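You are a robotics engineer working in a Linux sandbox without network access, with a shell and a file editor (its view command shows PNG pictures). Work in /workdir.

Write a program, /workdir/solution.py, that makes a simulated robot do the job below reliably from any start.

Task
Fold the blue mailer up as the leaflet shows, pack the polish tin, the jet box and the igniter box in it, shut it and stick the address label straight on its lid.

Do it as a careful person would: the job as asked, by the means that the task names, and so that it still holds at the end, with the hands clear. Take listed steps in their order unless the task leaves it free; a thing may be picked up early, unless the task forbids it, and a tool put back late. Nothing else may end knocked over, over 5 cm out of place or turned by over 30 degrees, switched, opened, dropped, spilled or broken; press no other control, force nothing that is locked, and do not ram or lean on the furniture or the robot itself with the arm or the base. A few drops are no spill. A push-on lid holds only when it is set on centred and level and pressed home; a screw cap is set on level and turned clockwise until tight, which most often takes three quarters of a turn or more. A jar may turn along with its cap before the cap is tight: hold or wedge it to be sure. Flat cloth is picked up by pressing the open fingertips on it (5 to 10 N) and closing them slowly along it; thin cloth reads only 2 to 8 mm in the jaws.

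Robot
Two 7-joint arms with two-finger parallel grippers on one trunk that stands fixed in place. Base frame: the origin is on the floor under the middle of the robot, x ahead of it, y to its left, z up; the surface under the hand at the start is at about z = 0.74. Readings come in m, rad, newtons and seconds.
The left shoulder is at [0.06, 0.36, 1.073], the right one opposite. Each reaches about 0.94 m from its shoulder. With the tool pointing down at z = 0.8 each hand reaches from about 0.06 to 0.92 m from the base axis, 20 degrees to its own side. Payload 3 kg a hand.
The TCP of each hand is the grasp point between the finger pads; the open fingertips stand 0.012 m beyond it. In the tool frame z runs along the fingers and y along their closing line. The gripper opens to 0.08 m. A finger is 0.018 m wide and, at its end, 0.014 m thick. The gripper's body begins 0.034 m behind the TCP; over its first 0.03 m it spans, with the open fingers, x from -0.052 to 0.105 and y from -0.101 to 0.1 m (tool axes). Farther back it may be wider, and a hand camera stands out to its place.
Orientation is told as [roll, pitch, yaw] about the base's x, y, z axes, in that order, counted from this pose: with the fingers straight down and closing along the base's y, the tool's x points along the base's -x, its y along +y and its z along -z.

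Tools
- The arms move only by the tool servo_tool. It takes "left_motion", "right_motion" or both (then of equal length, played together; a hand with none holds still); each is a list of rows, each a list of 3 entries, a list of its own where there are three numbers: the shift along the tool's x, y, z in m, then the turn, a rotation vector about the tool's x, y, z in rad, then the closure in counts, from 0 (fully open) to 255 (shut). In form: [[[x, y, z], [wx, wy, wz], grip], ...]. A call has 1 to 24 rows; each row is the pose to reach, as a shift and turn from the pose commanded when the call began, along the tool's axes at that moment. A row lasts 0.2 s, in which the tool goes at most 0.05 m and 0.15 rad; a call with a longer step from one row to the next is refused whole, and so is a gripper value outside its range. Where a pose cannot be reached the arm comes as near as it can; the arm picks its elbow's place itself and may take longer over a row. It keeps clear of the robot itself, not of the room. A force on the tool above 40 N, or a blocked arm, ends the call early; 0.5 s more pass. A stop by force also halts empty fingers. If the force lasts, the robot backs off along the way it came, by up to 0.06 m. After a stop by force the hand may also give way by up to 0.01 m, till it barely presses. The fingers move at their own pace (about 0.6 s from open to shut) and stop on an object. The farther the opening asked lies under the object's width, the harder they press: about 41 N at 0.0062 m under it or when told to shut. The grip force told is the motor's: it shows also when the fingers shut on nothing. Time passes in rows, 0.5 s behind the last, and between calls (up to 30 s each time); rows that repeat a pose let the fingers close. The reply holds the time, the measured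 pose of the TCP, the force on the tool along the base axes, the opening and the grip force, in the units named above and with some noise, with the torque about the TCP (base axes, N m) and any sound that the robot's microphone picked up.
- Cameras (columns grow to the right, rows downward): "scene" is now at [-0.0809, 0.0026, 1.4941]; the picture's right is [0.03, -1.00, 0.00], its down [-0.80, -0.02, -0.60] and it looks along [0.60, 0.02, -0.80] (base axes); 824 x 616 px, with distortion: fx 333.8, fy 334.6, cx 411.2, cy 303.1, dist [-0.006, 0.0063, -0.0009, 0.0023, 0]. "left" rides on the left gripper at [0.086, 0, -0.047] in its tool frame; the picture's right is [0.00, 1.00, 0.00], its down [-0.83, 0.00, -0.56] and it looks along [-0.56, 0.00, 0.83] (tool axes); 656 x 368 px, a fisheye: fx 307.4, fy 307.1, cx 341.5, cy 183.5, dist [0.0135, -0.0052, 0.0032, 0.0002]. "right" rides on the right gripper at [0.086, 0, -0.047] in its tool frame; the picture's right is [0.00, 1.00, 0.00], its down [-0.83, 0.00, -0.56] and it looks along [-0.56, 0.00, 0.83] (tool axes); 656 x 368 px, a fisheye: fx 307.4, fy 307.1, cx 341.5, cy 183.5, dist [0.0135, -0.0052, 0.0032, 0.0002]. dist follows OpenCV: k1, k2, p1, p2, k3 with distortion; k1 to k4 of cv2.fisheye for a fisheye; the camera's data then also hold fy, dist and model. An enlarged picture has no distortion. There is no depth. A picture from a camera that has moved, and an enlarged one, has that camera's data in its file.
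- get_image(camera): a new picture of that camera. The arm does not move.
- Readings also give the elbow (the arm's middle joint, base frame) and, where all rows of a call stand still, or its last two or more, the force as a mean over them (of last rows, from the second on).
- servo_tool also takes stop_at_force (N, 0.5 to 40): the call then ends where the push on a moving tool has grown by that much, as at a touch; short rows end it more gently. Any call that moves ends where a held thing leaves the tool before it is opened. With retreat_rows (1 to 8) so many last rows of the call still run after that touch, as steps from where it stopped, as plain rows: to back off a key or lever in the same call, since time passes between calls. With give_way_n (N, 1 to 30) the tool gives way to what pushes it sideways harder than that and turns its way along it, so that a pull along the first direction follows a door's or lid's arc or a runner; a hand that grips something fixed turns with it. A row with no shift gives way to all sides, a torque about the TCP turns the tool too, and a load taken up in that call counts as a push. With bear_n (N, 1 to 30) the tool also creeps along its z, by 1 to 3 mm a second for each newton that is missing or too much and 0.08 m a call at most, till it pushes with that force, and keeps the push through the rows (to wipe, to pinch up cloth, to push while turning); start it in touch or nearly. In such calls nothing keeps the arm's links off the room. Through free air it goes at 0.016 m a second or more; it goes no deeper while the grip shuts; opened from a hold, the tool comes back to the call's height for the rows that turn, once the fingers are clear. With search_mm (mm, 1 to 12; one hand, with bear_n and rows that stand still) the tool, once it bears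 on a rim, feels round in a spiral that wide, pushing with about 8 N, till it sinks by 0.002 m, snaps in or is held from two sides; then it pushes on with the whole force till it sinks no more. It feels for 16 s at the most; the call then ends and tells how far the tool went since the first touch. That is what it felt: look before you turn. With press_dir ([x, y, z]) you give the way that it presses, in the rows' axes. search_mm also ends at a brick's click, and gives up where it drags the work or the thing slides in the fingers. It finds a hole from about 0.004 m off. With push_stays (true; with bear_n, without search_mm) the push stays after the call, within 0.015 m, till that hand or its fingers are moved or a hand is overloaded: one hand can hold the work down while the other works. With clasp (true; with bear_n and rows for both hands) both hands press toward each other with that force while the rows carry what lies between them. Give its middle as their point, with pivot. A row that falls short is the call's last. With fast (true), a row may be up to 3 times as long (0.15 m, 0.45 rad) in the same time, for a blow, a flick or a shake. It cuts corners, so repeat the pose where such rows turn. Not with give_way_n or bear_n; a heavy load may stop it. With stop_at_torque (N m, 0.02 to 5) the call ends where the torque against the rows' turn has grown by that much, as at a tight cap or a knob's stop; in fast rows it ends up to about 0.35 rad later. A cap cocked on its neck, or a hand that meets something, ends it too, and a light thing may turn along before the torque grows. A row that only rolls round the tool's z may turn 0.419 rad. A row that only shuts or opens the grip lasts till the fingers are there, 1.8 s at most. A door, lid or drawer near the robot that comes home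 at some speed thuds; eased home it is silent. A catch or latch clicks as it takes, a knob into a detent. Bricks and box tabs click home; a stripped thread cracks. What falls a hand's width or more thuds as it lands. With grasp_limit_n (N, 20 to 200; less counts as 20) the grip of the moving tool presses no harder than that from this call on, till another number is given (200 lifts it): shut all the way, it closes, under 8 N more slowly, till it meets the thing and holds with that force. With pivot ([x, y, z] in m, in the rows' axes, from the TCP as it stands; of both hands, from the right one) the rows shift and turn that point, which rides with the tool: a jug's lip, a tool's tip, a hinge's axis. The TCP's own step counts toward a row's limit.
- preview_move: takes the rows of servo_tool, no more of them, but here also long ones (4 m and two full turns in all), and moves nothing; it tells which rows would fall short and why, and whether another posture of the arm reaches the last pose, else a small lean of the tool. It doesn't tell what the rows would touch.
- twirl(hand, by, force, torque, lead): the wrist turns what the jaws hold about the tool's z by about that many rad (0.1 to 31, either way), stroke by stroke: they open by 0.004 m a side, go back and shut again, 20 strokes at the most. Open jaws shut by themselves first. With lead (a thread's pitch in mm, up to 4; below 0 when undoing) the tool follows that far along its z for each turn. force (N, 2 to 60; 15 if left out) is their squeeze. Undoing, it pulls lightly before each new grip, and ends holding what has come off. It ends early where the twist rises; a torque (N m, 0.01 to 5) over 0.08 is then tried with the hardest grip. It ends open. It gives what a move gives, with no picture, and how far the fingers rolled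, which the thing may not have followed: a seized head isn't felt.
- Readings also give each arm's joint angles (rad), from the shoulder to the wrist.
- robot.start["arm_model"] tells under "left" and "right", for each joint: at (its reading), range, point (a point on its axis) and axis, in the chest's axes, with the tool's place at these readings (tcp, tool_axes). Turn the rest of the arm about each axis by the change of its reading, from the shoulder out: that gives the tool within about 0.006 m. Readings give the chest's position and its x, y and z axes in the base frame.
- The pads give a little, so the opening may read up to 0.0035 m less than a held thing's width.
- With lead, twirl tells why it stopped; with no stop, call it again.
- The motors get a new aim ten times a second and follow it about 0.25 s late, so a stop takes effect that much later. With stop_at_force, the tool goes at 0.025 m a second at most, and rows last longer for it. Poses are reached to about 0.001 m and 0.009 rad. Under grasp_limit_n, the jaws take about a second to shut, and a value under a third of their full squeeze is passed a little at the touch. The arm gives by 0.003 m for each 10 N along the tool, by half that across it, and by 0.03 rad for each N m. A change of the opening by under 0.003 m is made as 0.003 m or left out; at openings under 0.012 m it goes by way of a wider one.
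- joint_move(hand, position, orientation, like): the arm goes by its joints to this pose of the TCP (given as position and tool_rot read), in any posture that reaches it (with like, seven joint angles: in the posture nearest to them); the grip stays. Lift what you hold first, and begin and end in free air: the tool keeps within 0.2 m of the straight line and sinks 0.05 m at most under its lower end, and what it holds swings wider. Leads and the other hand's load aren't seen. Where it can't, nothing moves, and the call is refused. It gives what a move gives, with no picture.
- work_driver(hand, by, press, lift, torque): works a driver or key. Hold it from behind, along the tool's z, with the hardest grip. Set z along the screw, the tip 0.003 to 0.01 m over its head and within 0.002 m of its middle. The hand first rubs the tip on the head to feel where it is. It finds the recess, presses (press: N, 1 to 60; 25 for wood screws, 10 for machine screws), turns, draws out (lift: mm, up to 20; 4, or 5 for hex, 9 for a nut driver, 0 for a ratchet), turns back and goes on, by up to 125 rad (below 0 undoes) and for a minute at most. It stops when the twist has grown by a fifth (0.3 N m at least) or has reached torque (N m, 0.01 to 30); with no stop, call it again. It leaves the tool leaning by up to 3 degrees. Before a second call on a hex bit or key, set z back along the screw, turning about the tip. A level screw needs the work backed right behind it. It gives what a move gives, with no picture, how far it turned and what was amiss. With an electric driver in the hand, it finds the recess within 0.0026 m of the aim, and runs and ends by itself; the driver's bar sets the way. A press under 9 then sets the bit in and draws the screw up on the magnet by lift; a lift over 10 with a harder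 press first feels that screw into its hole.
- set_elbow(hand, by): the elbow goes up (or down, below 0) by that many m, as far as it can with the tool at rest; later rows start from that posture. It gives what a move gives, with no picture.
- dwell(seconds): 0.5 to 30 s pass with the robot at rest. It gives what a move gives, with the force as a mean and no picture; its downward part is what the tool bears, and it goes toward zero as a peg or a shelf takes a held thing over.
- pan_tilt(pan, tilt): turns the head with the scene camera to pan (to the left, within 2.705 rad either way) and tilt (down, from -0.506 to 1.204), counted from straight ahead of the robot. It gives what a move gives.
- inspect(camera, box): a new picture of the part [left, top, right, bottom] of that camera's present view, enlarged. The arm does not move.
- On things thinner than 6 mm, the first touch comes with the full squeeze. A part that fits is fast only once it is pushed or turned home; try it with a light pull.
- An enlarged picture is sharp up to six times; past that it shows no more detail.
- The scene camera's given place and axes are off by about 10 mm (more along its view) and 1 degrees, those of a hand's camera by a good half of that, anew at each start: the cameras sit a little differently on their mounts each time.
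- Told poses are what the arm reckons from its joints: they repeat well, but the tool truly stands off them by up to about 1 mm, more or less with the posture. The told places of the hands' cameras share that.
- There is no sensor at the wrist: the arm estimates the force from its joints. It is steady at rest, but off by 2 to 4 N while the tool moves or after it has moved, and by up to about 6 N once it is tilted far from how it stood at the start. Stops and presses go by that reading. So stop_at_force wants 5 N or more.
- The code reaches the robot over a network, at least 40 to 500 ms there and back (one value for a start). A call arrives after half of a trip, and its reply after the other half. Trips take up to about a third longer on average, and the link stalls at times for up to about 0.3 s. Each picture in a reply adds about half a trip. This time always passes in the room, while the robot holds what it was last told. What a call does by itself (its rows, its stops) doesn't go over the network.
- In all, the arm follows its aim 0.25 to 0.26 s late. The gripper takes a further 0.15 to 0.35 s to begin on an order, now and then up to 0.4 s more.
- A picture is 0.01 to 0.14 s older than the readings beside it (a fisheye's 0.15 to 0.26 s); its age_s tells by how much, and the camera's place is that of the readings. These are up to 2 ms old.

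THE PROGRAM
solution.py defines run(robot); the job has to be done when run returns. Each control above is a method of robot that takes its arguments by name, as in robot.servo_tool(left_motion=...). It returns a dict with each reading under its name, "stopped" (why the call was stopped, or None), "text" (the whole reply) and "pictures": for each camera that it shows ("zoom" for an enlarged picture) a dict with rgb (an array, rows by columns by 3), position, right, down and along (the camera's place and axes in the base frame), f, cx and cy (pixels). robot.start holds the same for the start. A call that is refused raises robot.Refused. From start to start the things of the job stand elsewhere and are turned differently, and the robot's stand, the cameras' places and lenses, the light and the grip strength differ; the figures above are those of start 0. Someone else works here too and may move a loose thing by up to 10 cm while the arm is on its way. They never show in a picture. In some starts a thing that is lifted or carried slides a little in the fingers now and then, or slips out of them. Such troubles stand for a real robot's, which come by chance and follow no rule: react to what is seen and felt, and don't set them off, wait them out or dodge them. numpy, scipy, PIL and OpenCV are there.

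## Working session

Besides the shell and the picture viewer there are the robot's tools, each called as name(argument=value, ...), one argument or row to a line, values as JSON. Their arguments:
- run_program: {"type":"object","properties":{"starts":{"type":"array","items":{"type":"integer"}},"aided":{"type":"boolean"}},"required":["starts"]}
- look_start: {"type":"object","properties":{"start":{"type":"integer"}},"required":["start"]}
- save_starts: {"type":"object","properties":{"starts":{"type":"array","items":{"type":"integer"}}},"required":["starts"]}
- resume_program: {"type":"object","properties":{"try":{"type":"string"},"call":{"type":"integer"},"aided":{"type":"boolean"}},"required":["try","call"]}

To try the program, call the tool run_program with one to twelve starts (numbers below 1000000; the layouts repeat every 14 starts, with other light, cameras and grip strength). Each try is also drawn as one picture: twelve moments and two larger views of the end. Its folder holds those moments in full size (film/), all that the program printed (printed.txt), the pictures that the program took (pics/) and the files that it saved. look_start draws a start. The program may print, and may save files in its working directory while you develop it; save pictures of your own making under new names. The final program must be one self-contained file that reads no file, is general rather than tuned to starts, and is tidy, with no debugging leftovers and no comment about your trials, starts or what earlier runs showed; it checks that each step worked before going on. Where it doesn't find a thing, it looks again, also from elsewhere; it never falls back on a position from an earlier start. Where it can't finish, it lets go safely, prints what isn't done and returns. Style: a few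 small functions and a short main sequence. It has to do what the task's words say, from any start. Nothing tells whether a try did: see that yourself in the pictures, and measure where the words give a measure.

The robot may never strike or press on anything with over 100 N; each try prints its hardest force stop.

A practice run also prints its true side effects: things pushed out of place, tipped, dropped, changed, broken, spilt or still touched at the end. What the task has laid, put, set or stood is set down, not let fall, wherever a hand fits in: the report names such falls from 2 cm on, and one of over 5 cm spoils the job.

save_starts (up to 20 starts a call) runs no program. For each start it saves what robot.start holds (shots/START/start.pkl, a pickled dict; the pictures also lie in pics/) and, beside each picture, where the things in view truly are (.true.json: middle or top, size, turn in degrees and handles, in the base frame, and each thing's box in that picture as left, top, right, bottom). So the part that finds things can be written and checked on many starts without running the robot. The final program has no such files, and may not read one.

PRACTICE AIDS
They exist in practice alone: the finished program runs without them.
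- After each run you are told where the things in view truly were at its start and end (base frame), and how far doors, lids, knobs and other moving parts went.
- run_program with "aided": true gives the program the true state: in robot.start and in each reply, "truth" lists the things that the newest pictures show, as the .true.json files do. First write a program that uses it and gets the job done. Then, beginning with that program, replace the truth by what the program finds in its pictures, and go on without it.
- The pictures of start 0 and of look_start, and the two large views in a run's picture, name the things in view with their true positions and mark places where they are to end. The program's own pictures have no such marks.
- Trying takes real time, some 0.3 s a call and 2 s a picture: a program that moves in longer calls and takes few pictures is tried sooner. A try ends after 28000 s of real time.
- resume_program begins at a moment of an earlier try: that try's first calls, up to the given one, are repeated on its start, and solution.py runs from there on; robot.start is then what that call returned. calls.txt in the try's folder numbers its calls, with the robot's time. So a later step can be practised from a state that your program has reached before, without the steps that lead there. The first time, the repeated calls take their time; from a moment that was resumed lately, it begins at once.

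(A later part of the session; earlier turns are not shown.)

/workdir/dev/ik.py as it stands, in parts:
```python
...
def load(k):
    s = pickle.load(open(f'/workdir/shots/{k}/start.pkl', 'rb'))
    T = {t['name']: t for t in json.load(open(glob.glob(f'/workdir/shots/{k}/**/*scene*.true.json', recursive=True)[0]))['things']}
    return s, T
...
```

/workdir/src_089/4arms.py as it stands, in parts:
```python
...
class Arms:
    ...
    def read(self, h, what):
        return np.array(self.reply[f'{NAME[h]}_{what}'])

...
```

run_program(
  starts=[18,15,22,20],
  aided=true,
)

```text
start 18: the program ran to its end; ended at 650 s after 345 calls; force stops 0; side effects: none; picture: runs/090_start18/film.png
truly, at the start (base frame, m): blue mailer middle [0.522, 0.085, 0.742], turned -100.0 degrees; polish tin middle [0.49, 0.332, 0.754], turned -135.0 degrees; blue mailer inside top [0.526, 0.084, 0.743], turned -100.0 degrees; jet box middle [0.473, 0.443, 0.757], turned -179.0 degrees; igniter box middle [0.573, 0.413, 0.757], turned -99.0 degrees; address label middle [0.587, -0.232, 0.815], turned -127.0 degrees; blue mailer right front ear middle [0.411, -0.021, 0.741], turned to 0.0 degrees (shut 90.0, open 0.0); blue mailer right wall top middle [0.494, -0.078, 0.742], turned to 0.0 degrees (shut 90.0, open 0.0); blue mailer right outer wall middle [0.5, -0.044, 0.742], turned to 0.0 degrees (shut 90.0, open 0.0); blue mailer right inner wall middle [0.488, -0.112, 0.742], turned to 0.0 degrees (shut 90.0, open 0.0); blue mailer left inner wall middle [0.555, 0.281, 0.741], turned to 0.0 degrees (shut 90.0, open 0.0); spares board middle [0.581, 0.412, 0.744], turned -95.0 degrees; blue mailer left front ear middle [0.452, 0.221, 0.741],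 turned to -0.0 degrees (shut 90.0, open 0.0); blue mailer left wall top middle [0.55, 0.247, 0.742], turned to -0.0 degrees (shut 90.0, open 0.0); blue mailer front wall middle [0.43, 0.1, 0.741], turned to 0.0 degrees (shut 90.0, open 0.0); blue mailer left outer wall middle [0.544, 0.213, 0.742], turned to -0.0 degrees (shut 90.0, open 0.0)
truly, at the end (base frame, m): blue mailer middle [0.645, 0.093, 0.741], turned -63.0 degrees; polish tin middle [0.628, 0.133, 0.751], turned -78.0 degrees; blue mailer inside top [0.648, 0.095, 0.743], turned -63.0 degrees; jet box middle [0.669, 0.05, 0.751], turned -154.0 degrees; igniter box middle [0.651, 0.089, 0.751], turned 26.0 degrees; address label middle [0.587, -0.232, 0.815], turned -127.0 degrees; blue mailer tuck flap middle [0.7, 0.121, 0.952], turned to -0.1 degrees (shut 90.0, open 0.0); blue mailer left lid wing middle [0.641, 0.186, 0.865], turned to 95.7 degrees (shut 90.0, open 0.0); blue mailer lid middle [0.7, 0.12, 0.864], turned to -0.0 degrees (shut 90.0, open 0.0); blue mailer right lid wing middle [0.749, 0.022, 0.865], turned to 0.1 degrees (shut 90.0, open 0.0); blue mailer left wall top middle [0.602, 0.178, 0.805], turned to 88.8 degrees (shut 90.0, open 0.0); blue mailer back wall middle [0.7, 0.12, 0.773], turned to 90.0 degrees (shut 90.0, open 0.0); blue mailer left inner wall middle [0.604, 0.175, 0.774], turned to 90.6 degrees (shut 90.0, open 0.0); blue mailer left outer wall middle [0.6, 0.181, 0.773], turned to 89.6 degrees (shut 90.0, open 0.0); blue mailer right wall top middle [0.687, 0.008, 0.805], turned to 88.9 degrees (shut 90.0, open 0.0); blue mailer left front ear middle [0.571, 0.163, 0.772], turned to 89.5 degrees (shut 90.0, open 0.0)
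truly, parts that move: blue mailer right front ear turns from 90 (shut) to 0 (open) degrees: 0 at the start, -33.3 to 170.3 on the way, 89.5 at the end; blue mailer right wall top turns from 90 (shut) to 0 (open) degrees: 0 at the start, -0.8 to 98.3 on the way, 88.9 at the end; blue mailer right outer wall turns from 90 (shut) to 0 (open) degrees: 0 at the start, -0.1 to 90.5 on the way, 89.6 at the end; blue mailer right inner wall turns from 90 (shut) to 0 (open) degrees: 0 at the start, 0 to 99.8 on the way, 90.4 at the end; blue mailer left inner wall turns from 90 (shut) to 0 (open) degrees: 0 at the start, 0 to 100.2 on the way, 90.6 at the end; blue mailer left front ear turns from 90 (shut) to 0 (open) degrees: -0 at the start, -33.3 to 169 on the way, 89.5 at the end; blue mailer left wall top turns from 90 (shut) to 0 (open) degrees: -0 at the start, -0.6 to 97.9 on the way, 88.8 at the end; blue mailer front wall turns from 90 (shut) to 0 (open) degrees: 0 at the start, 0 to 150 on the way, 89.4 at the end
== 0 find the blank, call 0, t 0
  survey (522 86 -9.6) err -0.3 0.6 z0.5 y0.4 
== 1 raise the front wall, call 17, t 31
  look 35 (525 85 -8.9) err 0.2 0.9 z0.5 y0.1  | FW 33
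== 2 raise the back wall, call 35, t 66
  look 61 (554 79 -11.2) err 0.8 1.3 z0.5 y-0.2  | BW 29 FW 51
== 3 fold the back wall over, call 61, t 118
  look 75 (554 79 -11.2) err 0.9 1.2 z0.5 y-0.2  | BW 64
== 4 fold the right back ear in, call 75, t 151
  look 89 (554 79 -11.1) err 0.5 1.1 z0.5 y-0.1  | BW 45 RBE 91
== 5 fold the left back ear in, call 89, t 180
  look 103 (554 79 -11.0) err 0.2 1.3 z0.5 y0.0  | BW 45 LBE 91
== 6 fold the front wall over, call 103, t 210
  look 117 (556 79 -11.3) err 0.8 1.1 z0.5 y-0.3  | FW 86 LFE -13 RFE -14
== 7 fold the left front ear in, call 117, t 240
  look 131 (556 79 -11.4) err 0.7 1.2 z0.5 y-0.4  | FW 86 LFE 91
== 8 fold the right front ear in, call 131, t 272
  look 145 (556 79 -11.2) err 0.3 1.0 z0.5 y-0.2  | FW 86 RFE 93
== 9 fold the left side wall, call 145, t 307
  look 175 (557 78 -11.1) err 1.2 1.0 z0.5 y-0.1  | LW 89 BW 90
== 10 fold the right side wall, call 175, t 371
  look 188 (568 78 -9.7) err 1.5 1.2 z0.5 y0.3  |
  look 211 (571 78 -9.4) err 0.9 1.5 z0.5 y-0.4  | RW 90 BW 90
== 11 set the mailer clear of the other things, call 211, t 440
  look 224 (641 94 26.0) err 1.0 0.8 z0.5 y-0.0  |
== 12 pack the polish tin, call 224, t 459
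  look 245 (641 94 25.9) err 1.1 0.7 z0.5 y-0.1  |
== 13 pack the jet box, call 245, t 484
  look 265 (641 94 26.0) err 1.2 0.8 z0.5 y-0.0  |
== 14 pack the igniter box, call 265, t 510
  look 284 (641 94 25.9) err 1.2 0.8 z0.5 y-0.1  |
== 15 fold the left wing in, call 284, t 537
Trouble: the right hand fell short
  look 294 (641 94 25.9) err 1.1 0.9 z0.5 y-0.1  |
  look 311 (644 95 26.2) err 0.8 0.8 z0.5 y0.2  | LW 95
== 16 shut the lid, call 311, t 589
Trouble: the right hand fell short
  look 323 (645 95 26.3) err 1.8 1.0 z0.5 y0.3  |
Trouble: the right hand fell short
  look 335 (645 94 26.4) err 1.3 0.6 z0.5 y0.4  |
Trouble: the right hand fell short
Not done: shut the lid, stick the label on

start 15: the program ran to its end; ended at 528 s after 301 calls; force stops 0; side effects: kit jets is still touched; picture: runs/090_start15/film.png
truly, at the start (base frame, m): blue mailer middle [0.515, -0.117, 0.741], turned -92.0 degrees; polish tin middle [0.501, 0.329, 0.757], turned -176.0 degrees; blue mailer inside top [0.519, -0.117, 0.743], turned -92.0 degrees; jet box middle [0.485, 0.219, 0.757], turned 97.0 degrees; igniter box middle [0.569, 0.267, 0.757], turned -100.0 degrees; address label middle [0.614, -0.428, 0.815], turned -126.0 degrees; blue mailer right outer wall middle [0.511, -0.247, 0.741], turned to 0.0 degrees (shut 90.0, open 0.0); blue mailer right front ear middle [0.42, -0.237, 0.741], turned to -0.0 degrees (shut 90.0, open 0.0); blue mailer right wall top middle [0.51, -0.282, 0.741], turned to 0.0 degrees (shut 90.0, open 0.0); blue mailer front wall middle [0.422, -0.114, 0.741], turned to 0.0 degrees (shut 90.0, open 0.0); blue mailer left inner wall middle [0.521, 0.082, 0.741], turned to 0.0 degrees (shut 90.0, open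 0.0); spares board middle [0.576, 0.266, 0.744], turned -96.0 degrees; blue mailer right back ear middle [0.603, -0.242, 0.741], turned to 0.0 degrees (shut 90.0, open 0.0); blue mailer right inner wall middle [0.509, -0.316, 0.741], turned to 0.0 degrees (shut 90.0, open 0.0); blue mailer back wall middle [0.608, -0.12, 0.741], turned to -0.0 degrees (shut 90.0, open 0.0); blue mailer left wall top middle [0.52, 0.048, 0.741], turned to 0.0 degrees (shut 90.0, open 0.0)
truly, at the end (base frame, m): blue mailer middle [0.545, -0.043, 0.741], turned -87.0 degrees; polish tin middle [0.544, -0.001, 0.751], turned -144.0 degrees; blue mailer inside top [0.549, -0.043, 0.743], turned -87.0 degrees; jet box middle [0.545, -0.079, 0.756], turned -177.0 degrees; igniter box middle [0.569, 0.267, 0.757], turned -100.0 degrees; address label middle [0.614, -0.428, 0.815], turned -126.0 degrees; blue mailer right inner wall middle [0.549, -0.135, 0.773], turned to 88.5 degrees (shut 90.0, open 0.0); blue mailer right outer wall middle [0.549, -0.142, 0.773], turned to 89.6 degrees (shut 90.0, open 0.0); blue mailer right wall top middle [0.549, -0.138, 0.804], turned to 90.9 degrees (shut 90.0, open 0.0); blue mailer right front ear middle [0.515, -0.14, 0.772], turned to 89.5 degrees (shut 90.0, open 0.0); blue mailer back wall middle [0.606, -0.04, 0.773], turned to 89.8 degrees (shut 90.0, open 0.0); blue mailer front wall middle [0.483, -0.046, 0.773], turned to 89.4 degrees (shut 90.0, open 0.0); blue mailer lid middle [0.607, -0.04, 0.864], turned to 0.2 degrees (shut 90.0, open 0.0); blue mailer left inner wall middle [0.541, 0.048, 0.774], turned to 89.5 degrees (shut 90.0, open 0.0); blue mailer right lid wing middle [0.611, -0.151, 0.865], turned to 0.3 degrees (shut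 90.0, open 0.0); blue mailer left outer wall middle [0.54, 0.055, 0.773], turned to 89.6 degrees (shut 90.0, open 0.0)
truly, parts that move: blue mailer right outer wall turns from 90 (shut) to 0 (open) degrees: 0 at the start, 0 to 90.5 on the way, 89.6 at the end; blue mailer right front ear turns from 90 (shut) to 0 (open) degrees: -0 at the start, -36.4 to 167.9 on the way, 89.5 at the end; blue mailer right wall top turns from 90 (shut) to 0 (open) degrees: 0 at the start, -1 to 98.2 on the way, 90.9 at the end; blue mailer front wall turns from 90 (shut) to 0 (open) degrees: 0 at the start, 0 to 150.9 on the way, 89.4 at the end; blue mailer left inner wall turns from 90 (shut) to 0 (open) degrees: 0 at the start, 0 to 99.8 on the way, 89.5 at the end; blue mailer right back ear turns from 90 (shut) to 0 (open) degrees: 0 at the start, -0.3 to 171.7 on the way, 89.5 at the end; blue mailer right inner wall turns from 90 (shut) to 0 (open) degrees: 0 at the start, 0 to 97.9 on the way, 88.5 at the end; blue mailer back wall turns from 90 (shut) to 0 (open) degrees: -0 at the start, -0 to 89.8 on the way, 89.8 at the end
== 0 find the blank, call 0, t 0
  survey (515 -117 -1.8) err -0.3 0.3 z0.5 y0.2 
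== 1 raise the front wall, call 17, t 27
  look 35 (518 -117 -2.6) err 0.4 0.3 z0.5 y0.4  | FW 32
== 2 raise the back wall, call 35, t 58
  look 61 (520 -53 -0.3) err 0.4 0.7 z0.5 y-0.3  | BW 29 FW 51
== 3 fold the back wall over, call 61, t 106
  look 75 (520 -53 -0.4) err 0.4 0.8 z0.5 y-0.4  | BW 62
== 4 fold the right back ear in, call 75, t 134
  look 89 (521 -53 -0.3) err 0.7 0.7 z0.5 y-0.3  | BW 44 RBE 90
== 5 fold the left back ear in, call 89, t 162
  look 103 (521 -53 -0.3) err -0.2 0.5 z0.5 y-0.3  | BW 44 LBE 93
== 6 fold the front wall over, call 103, t 189
  look 117 (523 -53 -0.7) err 0.5 0.8 z0.5 y0.3  | FW 86 LFE -14 RFE -14
== 7 fold the left front ear in, call 117, t 219
  look 131 (523 -53 -0.7) err 0.7 0.8 z0.5 y0.3  | FW 85 LFE 91
== 8 fold the right front ear in, call 131, t 252
  look 145 (522 -54 -0.9) err -0.0 0.4 z0.5 y0.1  | FW 87 RFE 91
== 9 fold the left side wall, call 145, t 284
  look 175 (523 -54 -1.1) err 1.1 -0.1 z0.5 y-0.1  | LW 88 BW 89
== 10 fold the right side wall, call 175, t 346
  look 188 (533 -105 -0.0) err 0.6 0.3 z0.5 y-0.0  |
  look 211 (533 -103 0.0) err 1.3 0.6 z0.5 y0.0  | RW 89 BW 90
  force 31 at 201 roll_wall:778
== 11 set the mailer clear of the other things, call 211, t 409
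  look 224 (546 -43 2.5) err 0.7 0.4 z0.5 y-0.5  |
== 12 pack the polish tin, call 224, t 426
  look 245 (546 -43 2.5) err 0.9 0.2 z0.5 y-0.5  |
== 13 pack the jet box, call 245, t 451
Trouble: the left hand fell short
  look 266 (546 -43 2.5) err 0.9 0.2 z0.5 y-0.5  |
Trouble: the left hand fell short
  look 287 (546 -43 2.5) err 0.9 0.3 z0.5 y-0.5  |
Trouble: the left hand fell short
Not done: pack the jet box, pack the igniter box, fold the left wing in, shut the lid, stick the label on

start 22: the program ran to its end; ended at 203 s after 114 calls; force stops 1, the hardest at 40 N; side effects: kit box front is still touched; kit box back is still touched; picture: runs/090_start22/film.png
truly, at the start (base frame, m): blue mailer middle [0.366, -0.165, 0.741], turned -91.0 degrees; polish tin middle [0.499, 0.216, 0.757], turned -106.0 degrees; blue mailer inside top [0.37, -0.165, 0.743], turned -91.0 degrees; jet box middle [0.342, 0.302, 0.757], turned -25.0 degrees; igniter box middle [0.422, 0.239, 0.757], turned -110.0 degrees; address label middle [0.431, -0.508, 0.815], turned -104.0 degrees; blue mailer right back ear middle [0.456, -0.289, 0.741], turned to 0.0 degrees (shut 90.0, open 0.0); blue mailer right lid wing middle [0.55, -0.278, 0.741], turned to 0.0 degrees (shut 90.0, open 0.0); blue mailer right outer wall middle [0.364, -0.295, 0.741], turned to 0.0 degrees (shut 90.0, open 0.0); blue mailer right wall top middle [0.364, -0.33, 0.741], turned to 0.0 degrees (shut 90.0, open 0.0); blue mailer right inner wall middle [0.363, -0.364, 0.741], turned to 0.0 degrees (shut 90.0, open 0.0); spares board middle [0.429, 0.236, 0.744], turned -106.0 degrees; blue mailer back wall middle [0.459, -0.166, 0.741], turned to -0.0 degrees (shut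 90.0, open 0.0); blue mailer lid middle [0.55, -0.168, 0.741], turned to -0.0 degrees (shut 90.0, open 0.0); label feeder middle [0.465, -0.517, 0.777], turned -104.0 degrees; blue mailer right front ear middle [0.272, -0.286, 0.741], turned to -0.0 degrees (shut 90.0, open 0.0)
truly, at the end (base frame, m): blue mailer middle [0.512, -0.108, 0.799], turned -101.0 degrees; polish tin middle [0.499, 0.216, 0.757], turned -106.0 degrees; blue mailer inside top [0.514, -0.109, 0.796], turned -101.0 degrees; jet box middle [0.342, 0.302, 0.757], turned -25.0 degrees; igniter box middle [0.422, 0.239, 0.757], turned -110.0 degrees; address label middle [0.431, -0.508, 0.815], turned -104.0 degrees; blue mailer left front ear middle [0.53, 0.013, 0.883], turned to 0.0 degrees (shut 90.0, open 0.0); blue mailer right back ear middle [0.539, -0.238, 0.742], turned to 0.2 degrees (shut 90.0, open 0.0); blue mailer back wall middle [0.564, -0.118, 0.742], turned to 69.4 degrees (shut 90.0, open 0.0); blue mailer front wall middle [0.507, -0.107, 0.883], turned to 52.8 degrees (shut 90.0, open 0.0); blue mailer right outer wall middle [0.487, -0.236, 0.799], turned to 1.5 degrees (shut 90.0, open 0.0); blue mailer right lid wing middle [0.633, -0.245, 0.742], turned to 0.6 degrees (shut 90.0, open 0.0); blue mailer right wall top middle [0.481, -0.27, 0.8], turned to 0.0 degrees (shut 90.0, open 0.0); blue mailer lid middle [0.653, -0.136, 0.742], turned to 0.4 degrees (shut 90.0, open 0.0); blue mailer left outer wall middle [0.537, 0.019, 0.799], turned to 0.2 degrees (shut 90.0, open 0.0); blue mailer left wall top middle [0.543, 0.053, 0.799], turned to 0.0 degrees (shut 90.0, open 0.0)
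truly, parts that move: blue mailer right back ear turns from 90 (shut) to 0 (open) degrees: 0 at the start, 0 to 0.8 on the way, 0.2 at the end; blue mailer right lid wing turns from 90 (shut) to 0 (open) degrees: 0 at the start, 0 to 0.6 on the way, 0.6 at the end; blue mailer right outer wall turns from 90 (shut) to 0 (open) degrees: 0 at the start, 0 to 2 on the way, 1.5 at the end; blue mailer right wall top turns from 90 (shut) to 0 (open) degrees: 0 at the start, 0 to 0 on the way, 0 at the end; blue mailer right inner wall turns from 90 (shut) to 0 (open) degrees: 0 at the start, 0 to 0 on the way, 0 at the end; blue mailer back wall turns from 90 (shut) to 0 (open) degrees: -0 at the start, -0 to 80 on the way, 69.4 at the end; blue mailer lid turns from 90 (shut) to 0 (open) degrees: -0 at the start, -2.1 to 0.5 on the way, 0.4 at the end; blue mailer right front ear turns from 90 (shut) to 0 (open) degrees: -0 at the start, -0 to 0.9 on the way, 0.9 at the end
== 0 find the blank, call 0, t 0
  survey (366 -165 -1.0) err 0.2 -0.2 z-0.5 y0.0 
== 1 raise the front wall, call 17, t 26
  STOP 25 ['raise_front:581'] stopped in row 3 (left hand): the force on the tool passed its limit at 40 N (the readings are from after the 
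Trouble: stopped in row 3 (left hand): the force on the tool passed its limit at 40 N (the readings are from after the stop); the commanded pose is now the measured one
  look 32 (369 -166 -1.2) err 0.9 -0.6 z-0.5 y-0.2  |
  look 50 (370 -165 -1.8) err 0.3 -0.3 z-0.5 y0.2  | FW 33
== 2 raise the back wall, call 50, t 85
Trouble: the left hand fell short
  look 72 (487 -99 -6.0) err 23.0 -2.7 z-0.5 y-0.0 FW=33/51 |
Trouble: the left hand fell short
  look 94 (498 -110 -6.7) err -8.4 0.4 z-0.5 y0.3 FW=33/53 |
Trouble: the left hand fell short
Not done: raise the back wall, fold the back wall over, fold the right back ear in, fold the left back ear in, fold the front wall over, fold the left front ear in, fold the right front ear in, fold the left side wall, fold the right side wall, set the mailer clear of the other things, pack the polish tin, pack the jet box, pack the igniter box, fold the left wing in, shut the lid, stick the label on

start 20: the program ran to its end; ended at 170 s after 95 calls; force stops 0; side effects: none; picture: runs/090_start20/film.png
truly, at the start (base frame, m): blue mailer middle [0.565, 0.017, 0.741], turned -89.0 degrees; polish tin middle [0.521, 0.289, 0.748], turned -174.0 degrees; blue mailer inside top [0.569, 0.017, 0.743], turned -89.0 degrees; jet box middle [0.571, 0.414, 0.757], turned 56.0 degrees; igniter box middle [0.651, 0.38, 0.757], turned -105.0 degrees; address label middle [0.644, -0.388, 0.815], turned -70.0 degrees; blue mailer right outer wall middle [0.567, -0.113, 0.741], turned to 0.0 degrees (shut 90.0, open 0.0); blue mailer right wall top middle [0.567, -0.148, 0.741], turned to 0.0 degrees (shut 90.0, open 0.0); blue mailer right inner wall middle [0.568, -0.183, 0.741], turned to 0.0 degrees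 (shut 90.0, open 0.0); blue mailer right back ear middle [0.659, -0.105, 0.741], turned to 0.0 degrees (shut 90.0, open 0.0); blue mailer right front ear middle [0.475, -0.107, 0.741], turned to -0.0 degrees (shut 90.0, open 0.0); blue mailer back wall middle [0.659, 0.018, 0.741], turned to -0.0 degrees (shut 90.0, open 0.0); blue mailer front wall middle [0.473, 0.015, 0.741], turned to 0.0 degrees (shut 90.0, open 0.0); spares board middle [0.659, 0.378, 0.744], turned -101.0 degrees; blue mailer right lid wing middle [0.752, -0.092, 0.741], turned to 0.0 degrees (shut 90.0, open 0.0); blue mailer left inner wall middle [0.563, 0.216, 0.741], turned to 0.0 degrees (shut 90.0, open 0.0)
truly, at the end (base frame, m): blue mailer middle [0.567, 0.005, 0.742], turned -87.0 degrees; polish tin middle [0.521, 0.289, 0.748], turned -174.0 degrees; blue mailer inside top [0.571, 0.005, 0.743], turned -87.0 degrees; jet box middle [0.571, 0.414, 0.757], turned 56.0 degrees; igniter box middle [0.651, 0.38, 0.757], turned -105.0 degrees; address label middle [0.644, -0.388, 0.815], turned -70.0 degrees; blue mailer tuck flap middle [0.813, 0.018, 0.842], turned to -0.0 degrees (shut 90.0, open 0.0); blue mailer right lid wing middle [0.743, -0.096, 0.801], turned to 0.1 degrees (shut 90.0, open 0.0); blue mailer lid middle [0.736, 0.014, 0.8], turned to -0.2 degrees (shut 90.0, open 0.0); blue mailer left lid wing middle [0.731, 0.124, 0.801], turned to 0.4 degrees (shut 90.0, open 0.0); blue mailer back wall middle [0.656, 0.01, 0.757], turned to 28.6 degrees (shut 90.0, open 0.0); blue mailer right back ear middle [0.661, -0.113, 0.756], turned to 0.1 degrees (shut 90.0, open 0.0); blue mailer left inner wall middle [0.556, 0.204, 0.742], turned to 0.3 degrees (shut 90.0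, open 0.0); blue mailer left wall top middle [0.558, 0.17, 0.742], turned to -0.3 degrees (shut 90.0, open 0.0); blue mailer left front ear middle [0.48, 0.123, 0.765], turned to 0.0 degrees (shut 90.0, open 0.0); blue mailer left outer wall middle [0.56, 0.135, 0.742], turned to 0.0 degrees (shut 90.0, open 0.0)
truly, parts that move: blue mailer right outer wall turns from 90 (shut) to 0 (open) degrees: 0 at the start, 0 to 0.1 on the way, 0 at the end; blue mailer right wall top turns from 90 (shut) to 0 (open) degrees: 0 at the start, 0 to 0 on the way, -0 at the end; blue mailer right inner wall turns from 90 (shut) to 0 (open) degrees: 0 at the start, 0 to 0 on the way, -0 at the end; blue mailer right back ear turns from 90 (shut) to 0 (open) degrees: 0 at the start, 0 to 0.1 on the way, 0.1 at the end; blue mailer right front ear turns from 90 (shut) to 0 (open) degrees: -0 at the start, -0 to -0 on the way, 0 at the end; blue mailer back wall turns from 90 (shut) to 0 (open) degrees: -0 at the start, -0 to 35.4 on the way, 28.6 at the end; blue mailer front wall turns from 90 (shut) to 0 (open) degrees: 0 at the start, 0 to 89.2 on the way, 50 at the end; blue mailer right lid wing turns from 90 (shut) to 0 (open) degrees: 0 at the start, 0 to 0.1 on the way, 0.1 at the end
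== 0 find the blank, call 0, t 0
  survey (566 16 0.6) err 0.7 -0.7 z-0.2 y-0.4 
== 1 raise the front wall, call 17, t 28
  look 35 (570 16 1.5) err 0.7 -0.8 z-0.2 y-0.5  | FW 33
== 2 raise the back wall, call 35, t 60
  look 61 (568 5 2.9) err 0.8 -0.1 z-0.2 y-0.1  | BW 29 FW 50
== 3 fold the back wall over, call 61, t 108
Trouble: the right hand fell short
  look 73 (568 5 3.0) err 0.7 -0.2 z-0.2 y-0.0  |
Trouble: the right hand fell short
  look 85 (568 5 2.9) err 0.8 -0.2 z-0.2 y-0.1  |
Trouble: the right hand fell short
Not done: fold the back wall over, fold the right back ear in, fold the left back ear in, fold the front wall over, fold the left front ear in, fold the right front ear in, fold the left side wall, fold the right side wall, set the mailer clear of the other things, pack the polish tin, pack the jet box, pack the igniter box, fold the left wing in, shut the lid, stick the label on
```

```bash
cd /workdir; cat dev/dry2.py; cat dev/c.py; cat dev/ik.py
```

```text
"""Kinematic dry run of src/*: python3 dev/dry2.py [layouts] ; vision is real on the start picture where possible."""
import sys, io, os, contextlib, inspect as insp
sys.path.insert(0, '/workdir/dev')
exec(open('/workdir/dev/chk.py').read())
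from multiprocessing import Pool
SRC = ''.join(open(f).read() for f in sorted(glob.glob('/workdir/src/*.py')))
KIDS = {'FW': ['LFE', 'RFE'], 'BW': ['LBE', 'RBE', 'lid'], 'lid': ['TF', 'LLW', 'RLW'], 'LOW': ['LWT'], 'LWT': ['LIW'], 'ROW': ['RWT'], 'RWT': ['RIW']}
ABBR = lambda n: {'lid': 'lid', 'left wall': 'LOW', 'right wall': 'ROW', 'left wing': 'LLW', 'right wing': 'RLW'}.get(n) or ''.join(w[0] for w in n.split()).upper()
MOVING = {'raise_front': ['FW'], 'crease_back': ['FW', 'base', 'LOW', 'ROW'], 'overfold_back': ['BW'], 'fold_back_ear': ['BW'], 'overfold_front': ['FW'], 'fold_front_ear': ['FW'], 'raise_lid': ['BW'], 'lift_side': ['hOW', 'lid'], 'roll_wall': ['hOW', 'hFE'], 'drop_flap': ['TF'], 'dab_label': ['lid'],
          'fold_side': ['hOW'], 'squeeze_wing': ['hLW'], 'free_wing': ['lid'], 'shut': ['lid'], 'pack': ['polish tin', 'jet box', 'igniter box'], 'stick_label': ['address label'], 'slide': ['base', 'FW', 'BW', 'LOW', 'ROW']}
class Fake:
    Refused = RuntimeError
    def __init__(s, k, env):
        s.k, s.env = k, env; st, T = load(k); s.T = T; s.start = st; s.M, s.arms, _ = layout(k)
        s.q = {h: s.arms[h].q0.copy() for h in NAME}; s.cmd = {h: Rig(s).goal[h] for h in NAME}; s.gap = {h: 80 for h in NAME}; s.bad = {}; s.done = dict(s.cmd); s.rows = 0; s.calls = 0; s.props = {}
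        for n in ('polish tin', 'jet box', 'igniter box', 'address label'):
            t = T[n]; c = np.array(t['centre']) * 1000; X = turn('z', t['yaw']); a, b = np.array(t['size'][:2]) * 500
            s.props[n] = (geo.ring(27, (-8.5, 8.5)) if 'tin' in n else geo.box((-a, a), (-b, b), (-.3, .3) if 'label' in n else (-8.5, 8.5))) @ X.T + c
        s.props['feeder'] = geo.box((-60, 60), (-24, 94), (-75, 0)) @ X.T + c
        t = T.get('mailer leaflet') or dict(centre=list(s.M.origin / 1000 + [.48, 0, 0]), yaw=-90); c = np.array([*t['centre'][:2], .74]) * 1000; X = turn('z', t['yaw'])
        s.props['leaflet'] = np.vstack([geo.box((-210, 210), (-96, 96), (0,)), geo.box((-210, 210), (38,), (265,))]) @ X.T + c
        t = T.get('spares board') or dict(centre=np.array(T['igniter box']['centre']) + [.008, 0, 0], yaw=T['igniter box']['yaw']); c = np.array([*t['centre'][:2], .74]) * 1000
        s.props['board'] = geo.box((-65, 65), (-125, 125), (0, 9)) @ turn('z', t['yaw']).T + c
    def reply(s):
        r = dict(s.start, text='head pan click', stopped=None)
        for h, n in NAME.items():
            p, R = s.cmd[h]; r[n + '_position'] = list(p / 1000); r[n + '_tool_rot'] = list(Rot.from_matrix(R @ DOWN).as_euler('xyz')); r[n + '_opening'] = s.gap[h] / 1000
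        r['pictures'] = dict(s.start['pictures'], zoom=s.start['pictures']['scene']); return r
    def flag(s, kind, value, note=''):
        if (s.where, kind) not in s.bad or value < s.bad[s.where, kind][0]: s.bad[s.where, kind] = (value, note)
    def servo_tool(s, left_motion=None, right_motion=None, **o):
        F = [f for f in insp.stack(0) if f.filename == 'sol' and f.function not in ('send', 'play', 'move', 'shift', 'jaws', 'run', 'attempt')]
        s.where = '>'.join(f'{f.function}:{f.lineno}' for f in F[::-1][:3]); job = s.job; B = job.box
        hide = [n.replace('h', NAME[f.frame.f_locals.get('h', 1)][0].upper(), 1) if n[0] == 'h' else n for f in F for n in MOVING.get(f.function, [])]
        for n in hide: hide += KIDS.get(n, [])
        S = {n: v for n, v in geo.solids({ABBR(k): v for k, v in job.state.items() if k in s.env['MAILER'].panels}).items() if n not in hide}
        S.update({n: B.into(v) for n, v in s.props.items() if n not in hide and n not in s.gone})
        rows = {h: m for h, m in ((LEFT, left_motion), (RIGHT, right_motion)) if m}; base = dict(s.cmd); n = len(next(iter(rows.values()))); s.calls += 1; s.rows += n
        assert n <= 24; json.dumps(rows); json.dumps(o)
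        for i in range(n):
            moved = False
            for h, m in rows.items():
                p0, R0 = base[h]; s.cmd[h] = p, R = p0 + R0 @ m[i][0] * 1000, R0 @ Rot.from_rotvec(m[i][1]).as_matrix(); s.gap[h] = 80 * (1 - m[i][2] / 255); assert 0 <= m[i][2] <= 255, s.where
                if np.linalg.norm(p - s.done[h][0]) + 300 * np.linalg.norm(R - s.done[h][1]) > (14 if i < n - 1 else 1):
                    s.q[h], e, mg = s.arms[h].ik(p / 1000, R, s.q[h], 12); s.done[h] = p, R; moved = True
                    if e > 1e-3: s.flag(NAME[h][0] + ' UNREACH', -round(e * 1000), f'j{mg.argmin() + 1}')
                    elif mg.min() < .25: s.flag(NAME[h][0] + ' joint', round(mg.min(), 2), f'j{mg.argmin() + 1}')
            if not moved: continue
            C = {h: caps(s.arms[h], s.q[h]) for h in NAME}
            d = min((round(seg(*a[:2], *b[:2]) - a[2] - b[2]), n1 + '/' + n2) for n1, a in C[LEFT].items() for n2, b in C[RIGHT].items())
            if d[0] < 22: s.flag('arms', d[0], d[1])
            H = {h: geo.place(geo.hand_parts(s.gap[h]), B.into(s.cmd[h][0]), B.axes.T @ s.cmd[h][1]) for h in NAME}
            if d[0] < 70:
                for dd, a, b in geo.clear(H[LEFT], H[RIGHT], 8):
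                    if b != 'table': s.flag('hands', round(dd), a + '/' + b)
            for h in rows:
                if s.cmd[h][0][2] < 1100:
                    for dd, a, b in geo.clear(H[h], S, 3):
                        if a[:3] != 'pad' or dd < -4.5 or b in s.props: s.flag(f'{NAME[h][0]} {a}/{b}', round(dd))
        return s.reply()
    def __getattr__(s, name): return lambda **o: s.reply()
def one(k):
    E = {}; exec(compile(SRC, 'sol', 'exec'), E); f = Fake(k, E); f.gone = []; T = f.T; J = E['Job']; job = f.job = J(f); places = []
    true = lambda n, dz=0, dy=0: job.placed(*(np.array(T[n]['centre']) * 1000 + [0, 0, dz]), T[n]['yaw'] + dy)
    job.overview = v = job.picture('scene'); st, _ = E['search'](E['MAILER'], v, dict(x=500, y=0, z=740, yaw=0), 400, range(-21, 22, 3))
    M = f.M; st = dict(x=M.origin[0], y=M.origin[1], z=740, yaw=M.yaw)
    cal = E['fit'](E['MAILER'], [v], st, {k: 10 if k[1] < 3 else 1 for k in E['MOUNTS']}, (20, 12, 8, 6, 4, 3, 2)); job.state = dict(cal)
    pts = E['clutter'](job, v); pts = pts[(pts[:, 0] < M.origin[0] + 450)]
    def survey(job):
        job.park()
        for h in NAME:
            [E['view_from_above'](job, h, (70, h * v), yaw, height) for v, yaw, height in eval(re.search(r'height in (\(.*\))\]', SRC)[1])]; job.park(h)
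    E['STEPS'][0] = ('survey', survey); E['clutter'] = lambda job, view: np.vstack([f.props[n][f.props[n][:, 2] < 742][[0, 1, 3, 2, 0]][i:i + 2].T.dot([np.linspace(0, 1, 90), np.linspace(1, 0, 90)]).T for n in ('feeder', 'board', 'leaflet') for i in range(4)] + [[(M.origin[0] - 155, y, 740) for y in range(-500, 500, 2)]])
    E['spot'] = lambda job, name, view, near=None: (true('address label', 0, 90) if name == 'label' else true(name, 8.5) if name not in f.gone else job.placed(*job.box.origin), 1)
    E['search'] = lambda shape, view, state, *a: (true('address label', 0, 90) if shape is E['LABEL'] else state, 1); E['fit'] = lambda shape, views, state, *a: state; E['support'] = lambda *a: 1
    J.look = lambda job, hinges={}: (job.park(), job.state.update(hinges)); J.holds = lambda *a: True; J.zoom = lambda *a: v; J.picture = lambda *a: v
    pick, clearest = E['pick'], E['clearest']; E['pick'] = lambda job, h, name: (pick(job, h, name), f.gone.append(name)); E['clearest'] = lambda *a: (places.append(clearest(*a)), places[-1])[1]
    E['require'] = lambda *a: None
    for text, step, *args in E['STEPS']:
        step(job, *args)
    return f.bad, f.calls, f.rows, [M.origin[:2].round().tolist() + [M.yaw]] + [[round(v) for v in p.values()] for p in places]
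if __name__ == '__main__':
    ks = [int(a) for a in sys.argv[1:]] or list(range(14))
    with Pool(2) as P: res = P.map(one, ks)
    agg = {}
    for k, (bad, c, r, places) in zip(ks, res):
        print(k, *places)
        for key, (v, note) in bad.items(): agg.setdefault(key, []).append((v, k, note))
    for (where, kind), L in agg.items():
        L.sort(); print(where, kind, L[0][0], L[0][2], 'in', ','.join(str(k) for _, k, _ in L) if len(L) < len(ks) else 'all')
    print('calls, rows', res[0][1:3])
"""c.py RUN first last : calls in the mailer's frame"""
import sys; exec(open('/workdir/dev/v.py').read()); np.set_printoptions(precision=1, suppress=True, linewidth=200)
d = sorted(glob.glob('/workdir/runs/' + sys.argv[1] + '*'))[-1]; L = pickle.load(open(d + '/log.pkl', 'rb'))
for c in L['calls']:
    if (sys.argv[2].isdigit() and int(sys.argv[2]) <= c['n'] <= int(sys.argv[3]) or any(sys.argv[2] in w for w in c['where'])) and c['hands']:
        B = frame(c['box']); o = []
        for n in ('left', 'right'):
            R = Rotation.from_euler('xyz', c[n + '_tool_rot']).as_matrix() @ DOWN; F = np.array(c[n + '_force']) @ B.axes
            if n[0] in c['hands'] or np.linalg.norm(F) > 6: o.append('%s %s F%s o%.1f' % (n[0].upper() if n[0] in c['hands'] else n[0], B.into(np.array(c[n + '_position']) * 1000 + R @ TIP), F.round(), c[n + '_opening'] * 1000))
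        print(c['n'], c['where'][0], *o, *c['more'][:1] if not c['stopped'] else ['STOP'])
import numpy as np, pickle, json, glob
from scipy.spatial.transform import Rotation as Rot
def load(k):
    s = pickle.load(open(f'/workdir/shots/{k}/start.pkl', 'rb'))
    T = {t['name']: t for t in json.load(open(glob.glob(f'/workdir/shots/{k}/**/*scene*.true.json', recursive=True)[0]))['things']}
    return s, T
def rod(a, t):
    K = np.array([[0, -a[2], a[1]], [a[2], 0, -a[0]], [-a[1], a[0], 0]]); return np.eye(3) + np.sin(t) * K + (1 - np.cos(t)) * K @ K
class Arm:
    def __init__(s, start, h):
        m = start['arm_model'][h]; c = np.array(start['chest position'])
        s.q0 = np.array(m['at']); s.lim = np.array(m['range']); s.P = np.array(m['point']) + c; s.A = np.array(m['axis']); s.A /= np.linalg.norm(s.A, axis=1)[:, None]
        s.tcp = np.array(m['tcp']) + c; s.R = Rot.from_matrix(np.array(m['tool_axes']).T).as_matrix()
    def fk(s, q):
        R = np.eye(3); t = np.zeros(3); P = []; A = []
        for i in range(7):
            P.append(R @ s.P[i] + t); A.append(R @ s.A[i]); Ri = rod(s.A[i], q[i] - s.q0[i]); t = R @ (s.P[i] - Ri @ s.P[i]) + t; R = R @ Ri
        return R @ s.tcp + t, R @ s.R, np.array(P), np.array(A)
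    def ik(s, p, R, q, n=60):
        q = q.copy(); mid = s.lim.mean(1); half = np.diff(s.lim)[:, 0] / 2
        for it in range(n):
            x, Q, P, A = s.fk(q); e = np.r_[p - x, .3 * Rot.from_matrix(R @ Q.T).as_rotvec()]
            if np.linalg.norm(e) < 1e-4 and it > 3: break
            J = np.vstack([np.cross(A, x - P).T, .3 * A.T]); Ji = J.T @ np.linalg.inv(J @ J.T + 1e-4 * np.eye(6))
            g = -.15 * ((q - mid) / half) ** 5; g[2] -= .02 * q[2]
            d = Ji @ e + (np.eye(7) - np.linalg.pinv(J) @ J) @ g; q = np.clip(q + d * min(1, .25 / (abs(d).max() + 1e-9)), s.lim[:, 0], s.lim[:, 1])
        return q, np.linalg.norm(e), (half - abs(q - mid))
```

```bash
cd /workdir && cat dev/chk.py; cat build; python3 - <<'EOF'
import pickle
L=pickle.load(open('runs/090_start20/log.pkl','rb'))
c=L['calls'][68]
print(c.keys())
EOF
sed -n 66,72p runs/090_start20/calls.txt | cut -c1-300
```

```text
"""Local checks: reach, arm-arm clearance, hand vs card."""
import sys; sys.path.insert(0, '/workdir/dev')
from ik import *
import geo
exec(open('/workdir/dev/core.py').read()); exec(open('/workdir/dev/dbg.py').read())
def seg(a, b, c, d):
    s = np.linspace(0, 1, 14)[:, None]; P, Q = a + (b - a) * s, c + (d - c) * s
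    return np.linalg.norm(P[:, None] - Q[None], axis=2).min()
def caps(arm, q):
    x, R, P, A = arm.fk(q); x = x * 1000; P = P * 1000; z, y = R[:, 2], R[:, 1]
    A[4] *= np.sign(A[4] @ (P[5] - P[3])); A[5] *= np.sign(arm.A[5] @ np.cross([0, 0, 1], arm.P[6] - arm.P[5])) * -np.sign(arm.P[0][1])
    return {'hand': (x - 68 * z - 72 * y, x - 68 * z + 72 * y, 33), 'l7': (x - 130 * z, x - 240 * z, 47), 'l6': (x - 207 * z, P[5], 48), 'w': (P[5] - 20 * A[5], P[5] + 65 * A[5], 48),
            'fore': (P[5] + 55 * A[5], P[5] - 190 * A[4] + 40 * A[5], 40), 'fore2': (P[5] - 200 * A[4], P[3], 62)}
_L = {}
def layout(k):
    if k not in _L:
        s, T = load(k); _L[k] = (truth_frame(T.values()), {h: Arm(s, NAME[h]) for h in NAME}, T)
    return _L[k]
def seed(arm, h, p, R):
    q = arm.q0.copy(); d = p[:2] - arm.P[0][:2]; az = np.arctan2(d[1], d[0]); yaw = np.degrees(np.arctan2(-R[1, 0], -R[0, 0]))
    mid = arm.lim[6].mean(); j7 = (-h * (az - np.radians(yaw)) - mid + np.pi) % (2 * np.pi) - np.pi + mid
    return np.array([-h * az, .2, 0, 2.0, 0, 1.0, np.clip(j7, *arm.lim[6])])
def check(tag, poses, angles=None, gaps={}, layouts=(0, 4, 8, 10, 13, 1), limit=5, skip=()):
    """poses: hand -> (tip uvh, R, point)"""
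    worst = (9, None); near = (999,); bad = []
    for k in layouts:
        M, arms, _ = layout(k); C = {}
        for h, w in poses.items():
            p, R = M.pose(*w); q, e, m = arms[h].ik(p / 1000, R, seed(arms[h], h, p / 1000, R)); C[h] = caps(arms[h], q)
            if e > 5e-4: bad.append(f'{NAME[h][0]}{k}')
            elif m.min() < worst[0]: worst = (round(m.min(), 2), f'{NAME[h][0]}{k}j{m.argmin() + 1}')
        if len(C) == 2: near = min(near, min((round(seg(*a[:2], *b[:2]) - a[2] - b[2]), k, n, m) for n, a in C[LEFT].items() for m, b in C[RIGHT].items()))
    F = Frame([0, 0, 0], 0); H = {h: geo.place(geo.hand_parts(gaps.get(h, 0)), *F.pose(*w)) for h, w in poses.items()}; hits = []
    if angles is not None:
        S = geo.solids(angles)
        for h in H: hits += [(NAME[h][0], float(d), a, b) for d, a, b in geo.clear(H[h], S, limit, skip) if not (a[:3] == 'pad' and abs(d) < .3)]
    if len(H) == 2: hits += [('lr', float(d), a, b) for d, a, b in geo.clear(H[LEFT], H[RIGHT], limit) if b != 'table']
    print(tag, 'UNREACH ' + ','.join(bad) if bad else '', 'margin %s %s' % worst, near if len(near) > 1 else '', ' '.join('%s:%s/%s=%.0f' % (h, a, b, d) for h, d, a, b in hits))
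    return H
def picture(scenes, views=((0, 35), (90, 5), (0, 89.9)), size=330):
    rows = [np.hstack([geo.draw([(geo.solids(A), (90, 140, 220))] + [(G, (235, 235, 225) if h == LEFT else (240, 200, 170)) for h, G in H.items()], v, size) for v in views]) for H, A in scenes]
    cv2.imwrite('/workdir/a.png', np.vstack(rows)[..., ::-1])
_C = {}
def solve(k, h, w):
    key = (k, h, tuple(np.round(w[0], 1)), w[1].round(3).tobytes(), tuple(w[2]) if len(w) > 2 else None)
    if key not in _C:
        M, arms, _ = layout(k); p, R = M.pose(*w); q, e, m = arms[h].ik(p / 1000, R, seed(arms[h], h, p / 1000, R), 30)
        _C[key] = (caps(arms[h], q), m.min() if e < 5e-4 else -1, m.argmin() + 1, q)
    return _C[key]
def score(poses, layouts):
    mm, dd = 9, 999
    for k in layouts:
        S = {h: solve(k, h, w) for h, w in poses.items()}; mm = min(mm, *[s[1] for s in S.values()])
        if len(S) == 2: dd = min(dd, min(seg(*a[:2], *b[:2]) - a[2] - b[2] for a in S[LEFT][0].values() for b in S[RIGHT][0].values()))
    return round(mm, 2), round(dd)
#!/usr/bin/env python3
"""build [final] [assist] [tries] [upto=N] [resume=RUN:STEP] -> solution.py"""
import sys, glob, pickle, py_compile, numpy as np
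a = dict((x.split('=') + [1])[:2] for x in sys.argv[1:])
s = ''.join(open(f).read() for f in sorted(glob.glob('/workdir/src/*.py')))
def plain(v): return {k: plain(x) for k, x in v.items()} if isinstance(v, dict) else v.tolist() if isinstance(v, (np.ndarray, np.generic)) else v
if 'final' not in a:
    R = None
    if 'resume' in a:
        d, k = a['resume'].split(':'); d = glob.glob(f'/workdir/runs/{d}*')[0]
        R = plain([x for x in pickle.load(open(d + '/log.pkl', 'rb'))['steps'] if x['step'] == int(k)][0]); print('resume', d.split('/')[-1], 'call', R['call'])
    s += f"\nASSIST, TRIES, UPTO, RESUME = {'assist' in a}, {3 if 'tries' in a else 1}, {a.get('upto', 99)}, {R!r}\n" + open('/workdir/dev/shim.py').read()
    if 'extra' in a: s += open(a['extra']).read()
open('/workdir/solution.py', 'w').write(s); py_compile.compile('/workdir/solution.py', doraise=True)
dict_keys(['n', 'name', 'where', 'box', 'options', 'hands', 'more', 'truth', 'stopped', 't', 'left_position', 'left_tool_rot', 'left_force', 'left_moment', 'left_opening', 'left_grip_force', 'left_joint angles', 'left_elbow', 'right_position', 'right_tool_rot', 'right_force', 'right_moment', 'right_opening', 'right_grip_force', 'right_joint angles', 'right_elbow', "left joints allow a turn about the tool's z of", 'chest position', 'chest axes', 'head pan, tilt'])
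66 116.7 s servo_tool
67 121.0 s servo_tool
68 121.8 s servo_tool
69 123.9 s servo_tool
70 124.7 s servo_tool
71 125.7 s servo_tool
72 129.7 s servo_tool
```

```bash
cd /workdir && cat > dev/f.py <<'EOF'
"""f.py RUN : the calls before each let_go"""
import sys; exec(open('/workdir/dev/v.py').read()); np.set_printoptions(precision=2, suppress=True, linewidth=200)
for d in sorted(glob.glob('/workdir/runs/' + sys.argv[1] + '*')):
    C = pickle.load(open(d + '/log.pkl', 'rb'))['calls']; print(d)
    for a, b in zip(C, C[1:]):
        if any('let_go' in w for w in b['where']) and not any('let_go' in w for w in a['where']):
            print(' ', a['n'], a['where'], a['more'])
            for n in ('left', 'right'):
                if n[0] in a['hands'] or len(sys.argv) > 2: print('    ', n, (np.array(a[n + '_position']) * 1000).round(), np.degrees(a[n + '_tool_rot']).round(), 'q', np.array(a[n + '_joint angles']), 'elbow', (np.array(a[n + '_elbow']) * 1000).round(), 'F', np.round(a[n + '_force']))
EOF
python3 dev/f.py 090; python3 - <<'EOF'
import pickle
s=pickle.load(open('/workdir/shots/0/start.pkl','rb'))
print(s['arm_model']['left']['range'], s['arm_model']['right']['range'])
print(s['text'][-900:])
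EOF
```

```text
/workdir/runs/090_start15
  258 ['pack:876'] []
     left [548. -81. 841.] [0. 0. 2.] q [ 2.86 -1.58 -1.62  1.68 -1.58  1.53  1.44] elbow [ 386.  368. 1067.] F [-0.  0. -1.]
  279 ['pack:876'] []
     left [548. -82. 841.] [ 0. -0.  2.] q [ 2.86 -1.58 -1.61  1.68 -1.59  1.53  1.44] elbow [ 386.  369. 1065.] F [-0.  2.  1.]
  300 ['pack:876'] []
     left [547. -82. 841.] [ 0. -0.  3.] q [ 2.86 -1.6  -1.6   1.69 -1.61  1.55  1.45] elbow [ 386.  369. 1061.] F [-1.  0.  1.]
/workdir/runs/090_start18
  287 ['grip_flap:739', 'fold_wing:914'] []
     right [ 747.  -80. 1042.] [ 0. -0. 86.] q [ 2.86 -1.27 -1.55  1.08 -1.3   1.72 -0.68] elbow [ 372. -365. 1169.] F [ 0.  2. -0.]
  317 ['squeeze_wing:899', 'shut:950'] []
     right [ 804. -115.  966.] [  1. -29. 111.] q [ 0.29  1.2  -0.37  0.5   0.83  1.63 -1.84] elbow [ 377. -295. 1117.] F [0. 2. 1.]
  329 ['squeeze_wing:899', 'shut:950'] []
     right [ 805. -115.  964.] [  1. -29. 112.] q [ 0.28  1.23 -0.35  0.44  0.81  1.65 -1.83] elbow [ 379. -298. 1107.] F [-0.  1.  0.]
  341 ['squeeze_wing:899', 'shut:950'] []
     right [ 806. -116.  965.] [  1. -29. 112.] q [ 0.27  1.23 -0.32  0.42  0.79  1.65 -1.82] elbow [ 380. -300. 1103.] F [-1.  1.  0.]
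/workdir/runs/090_start20
  67 ['push_lid:646', 'overfold_back:654'] []
     right [814. -39. 907.] [  2. -17.  92.] q [ 0.25  1.28  0.32  0.48 -0.01  1.33 -1.28] elbow [ 369. -255. 1088.] F [2. 1. 0.]
  79 ['push_lid:646', 'overfold_back:654'] []
     right [813. -39. 908.] [  2. -17.  93.] q [ 0.25  1.27  0.31  0.5  -0.01  1.33 -1.28] elbow [ 369. -256. 1092.] F [-0.  1. -0.]
  91 ['push_lid:646', 'overfold_back:654'] []
     right [813. -39. 907.] [  2. -17.  92.] q [ 0.24  1.25  0.33  0.54 -0.03  1.31 -1.27] elbow [ 369. -258. 1097.] F [ 2.  2. -0.]
/workdir/runs/090_start22
  25 ['raise_front:581'] ['stopped in row 3 (left hand): the force on the tool passed its limit at 40 N (the readings are from after the stop); the commanded pose is now the measured one']
     left [ 222. -133.  752.] [  0.  -0. -91.] q [ 0.72  0.62  0.45  2.24 -0.69  0.41  0.15] elbow [ 220.  171. 1286.] F [-1. -0.  2.]
  68 ['crease_back:625'] []
     left [500. -28. 910.] [-16. -19. -86.] q [-0.46  0.77  1.15  2.06 -0.37  0.78 -0.7 ] elbow [ 312.  400. 1277.] F [-2.  1. -0.]
  90 ['crease_back:625'] []
     left [562. -39. 911.] [-17. -19. -89.] q [-1.89 -0.71  2.31  1.72  1.    1.26 -1.59] elbow [ 196.  144. 1277.] F [-2. -2. -6.]
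  112 ['crease_back:625'] []
     left [539. -38. 912.] [-17. -19. -95.] q [-1.85 -0.67  2.31  1.77  0.96  1.27 -1.67] elbow [ 186.  148. 1287.] F [-2. -1. -1.]
[[-2.86234, 2.86234], [-1.72788, 1.72788], [-2.86234, 2.86234], [0.10472, 3.03687], [-2.86234, 2.86234], [-0.57596, 3.12414], [-3.64774, 2.07694]] [[-2.86234, 2.86234], [-1.72788, 1.72788], [-2.86234, 2.86234], [0.10472, 3.03687], [-2.86234, 2.86234], [-0.57596, 3.12414], [-3.64774, 2.07694]]
t: 0.0
left_position: [0.54, 0.4353, 1.0926]
left_tool_rot: [0.0, 0.0, 0.0]
left_force: [0.0, 0.0, 0.0]
left_moment: [0.0, 0.0, 0.0]
left_opening: 0.08
left_grip_force: 0.0
left_joint angles: [-0.159, -0.201, 0.003, 2.239, 0.0, 1.103, -0.155]
left_elbow: [0.078, 0.363, 1.3991]
right_position: [0.4846, -0.0262, 1.095]
right_tool_rot: [0.0, 0.0, 0.0]
right_force: [0.0, 0.0, 0.0]
right_moment: [0.0, 0.0, 0.0]
right_opening: 0.08
right_grip_force: 0.0
right_joint angles: [0.569, -0.04, 0.096, 2.054, 0.003, 1.127, 0.663]
right_elbow: [0.114, -0.316, 1.3921]
chest position: [-0.0, -0.0, 1.0731]
chest axes: [[1.0, 0.0, 0.0], [0.0, 1.0, 0.0], [0.0, 0.0, 1.0]]
head pan, tilt: [0.031, 0.927]
```

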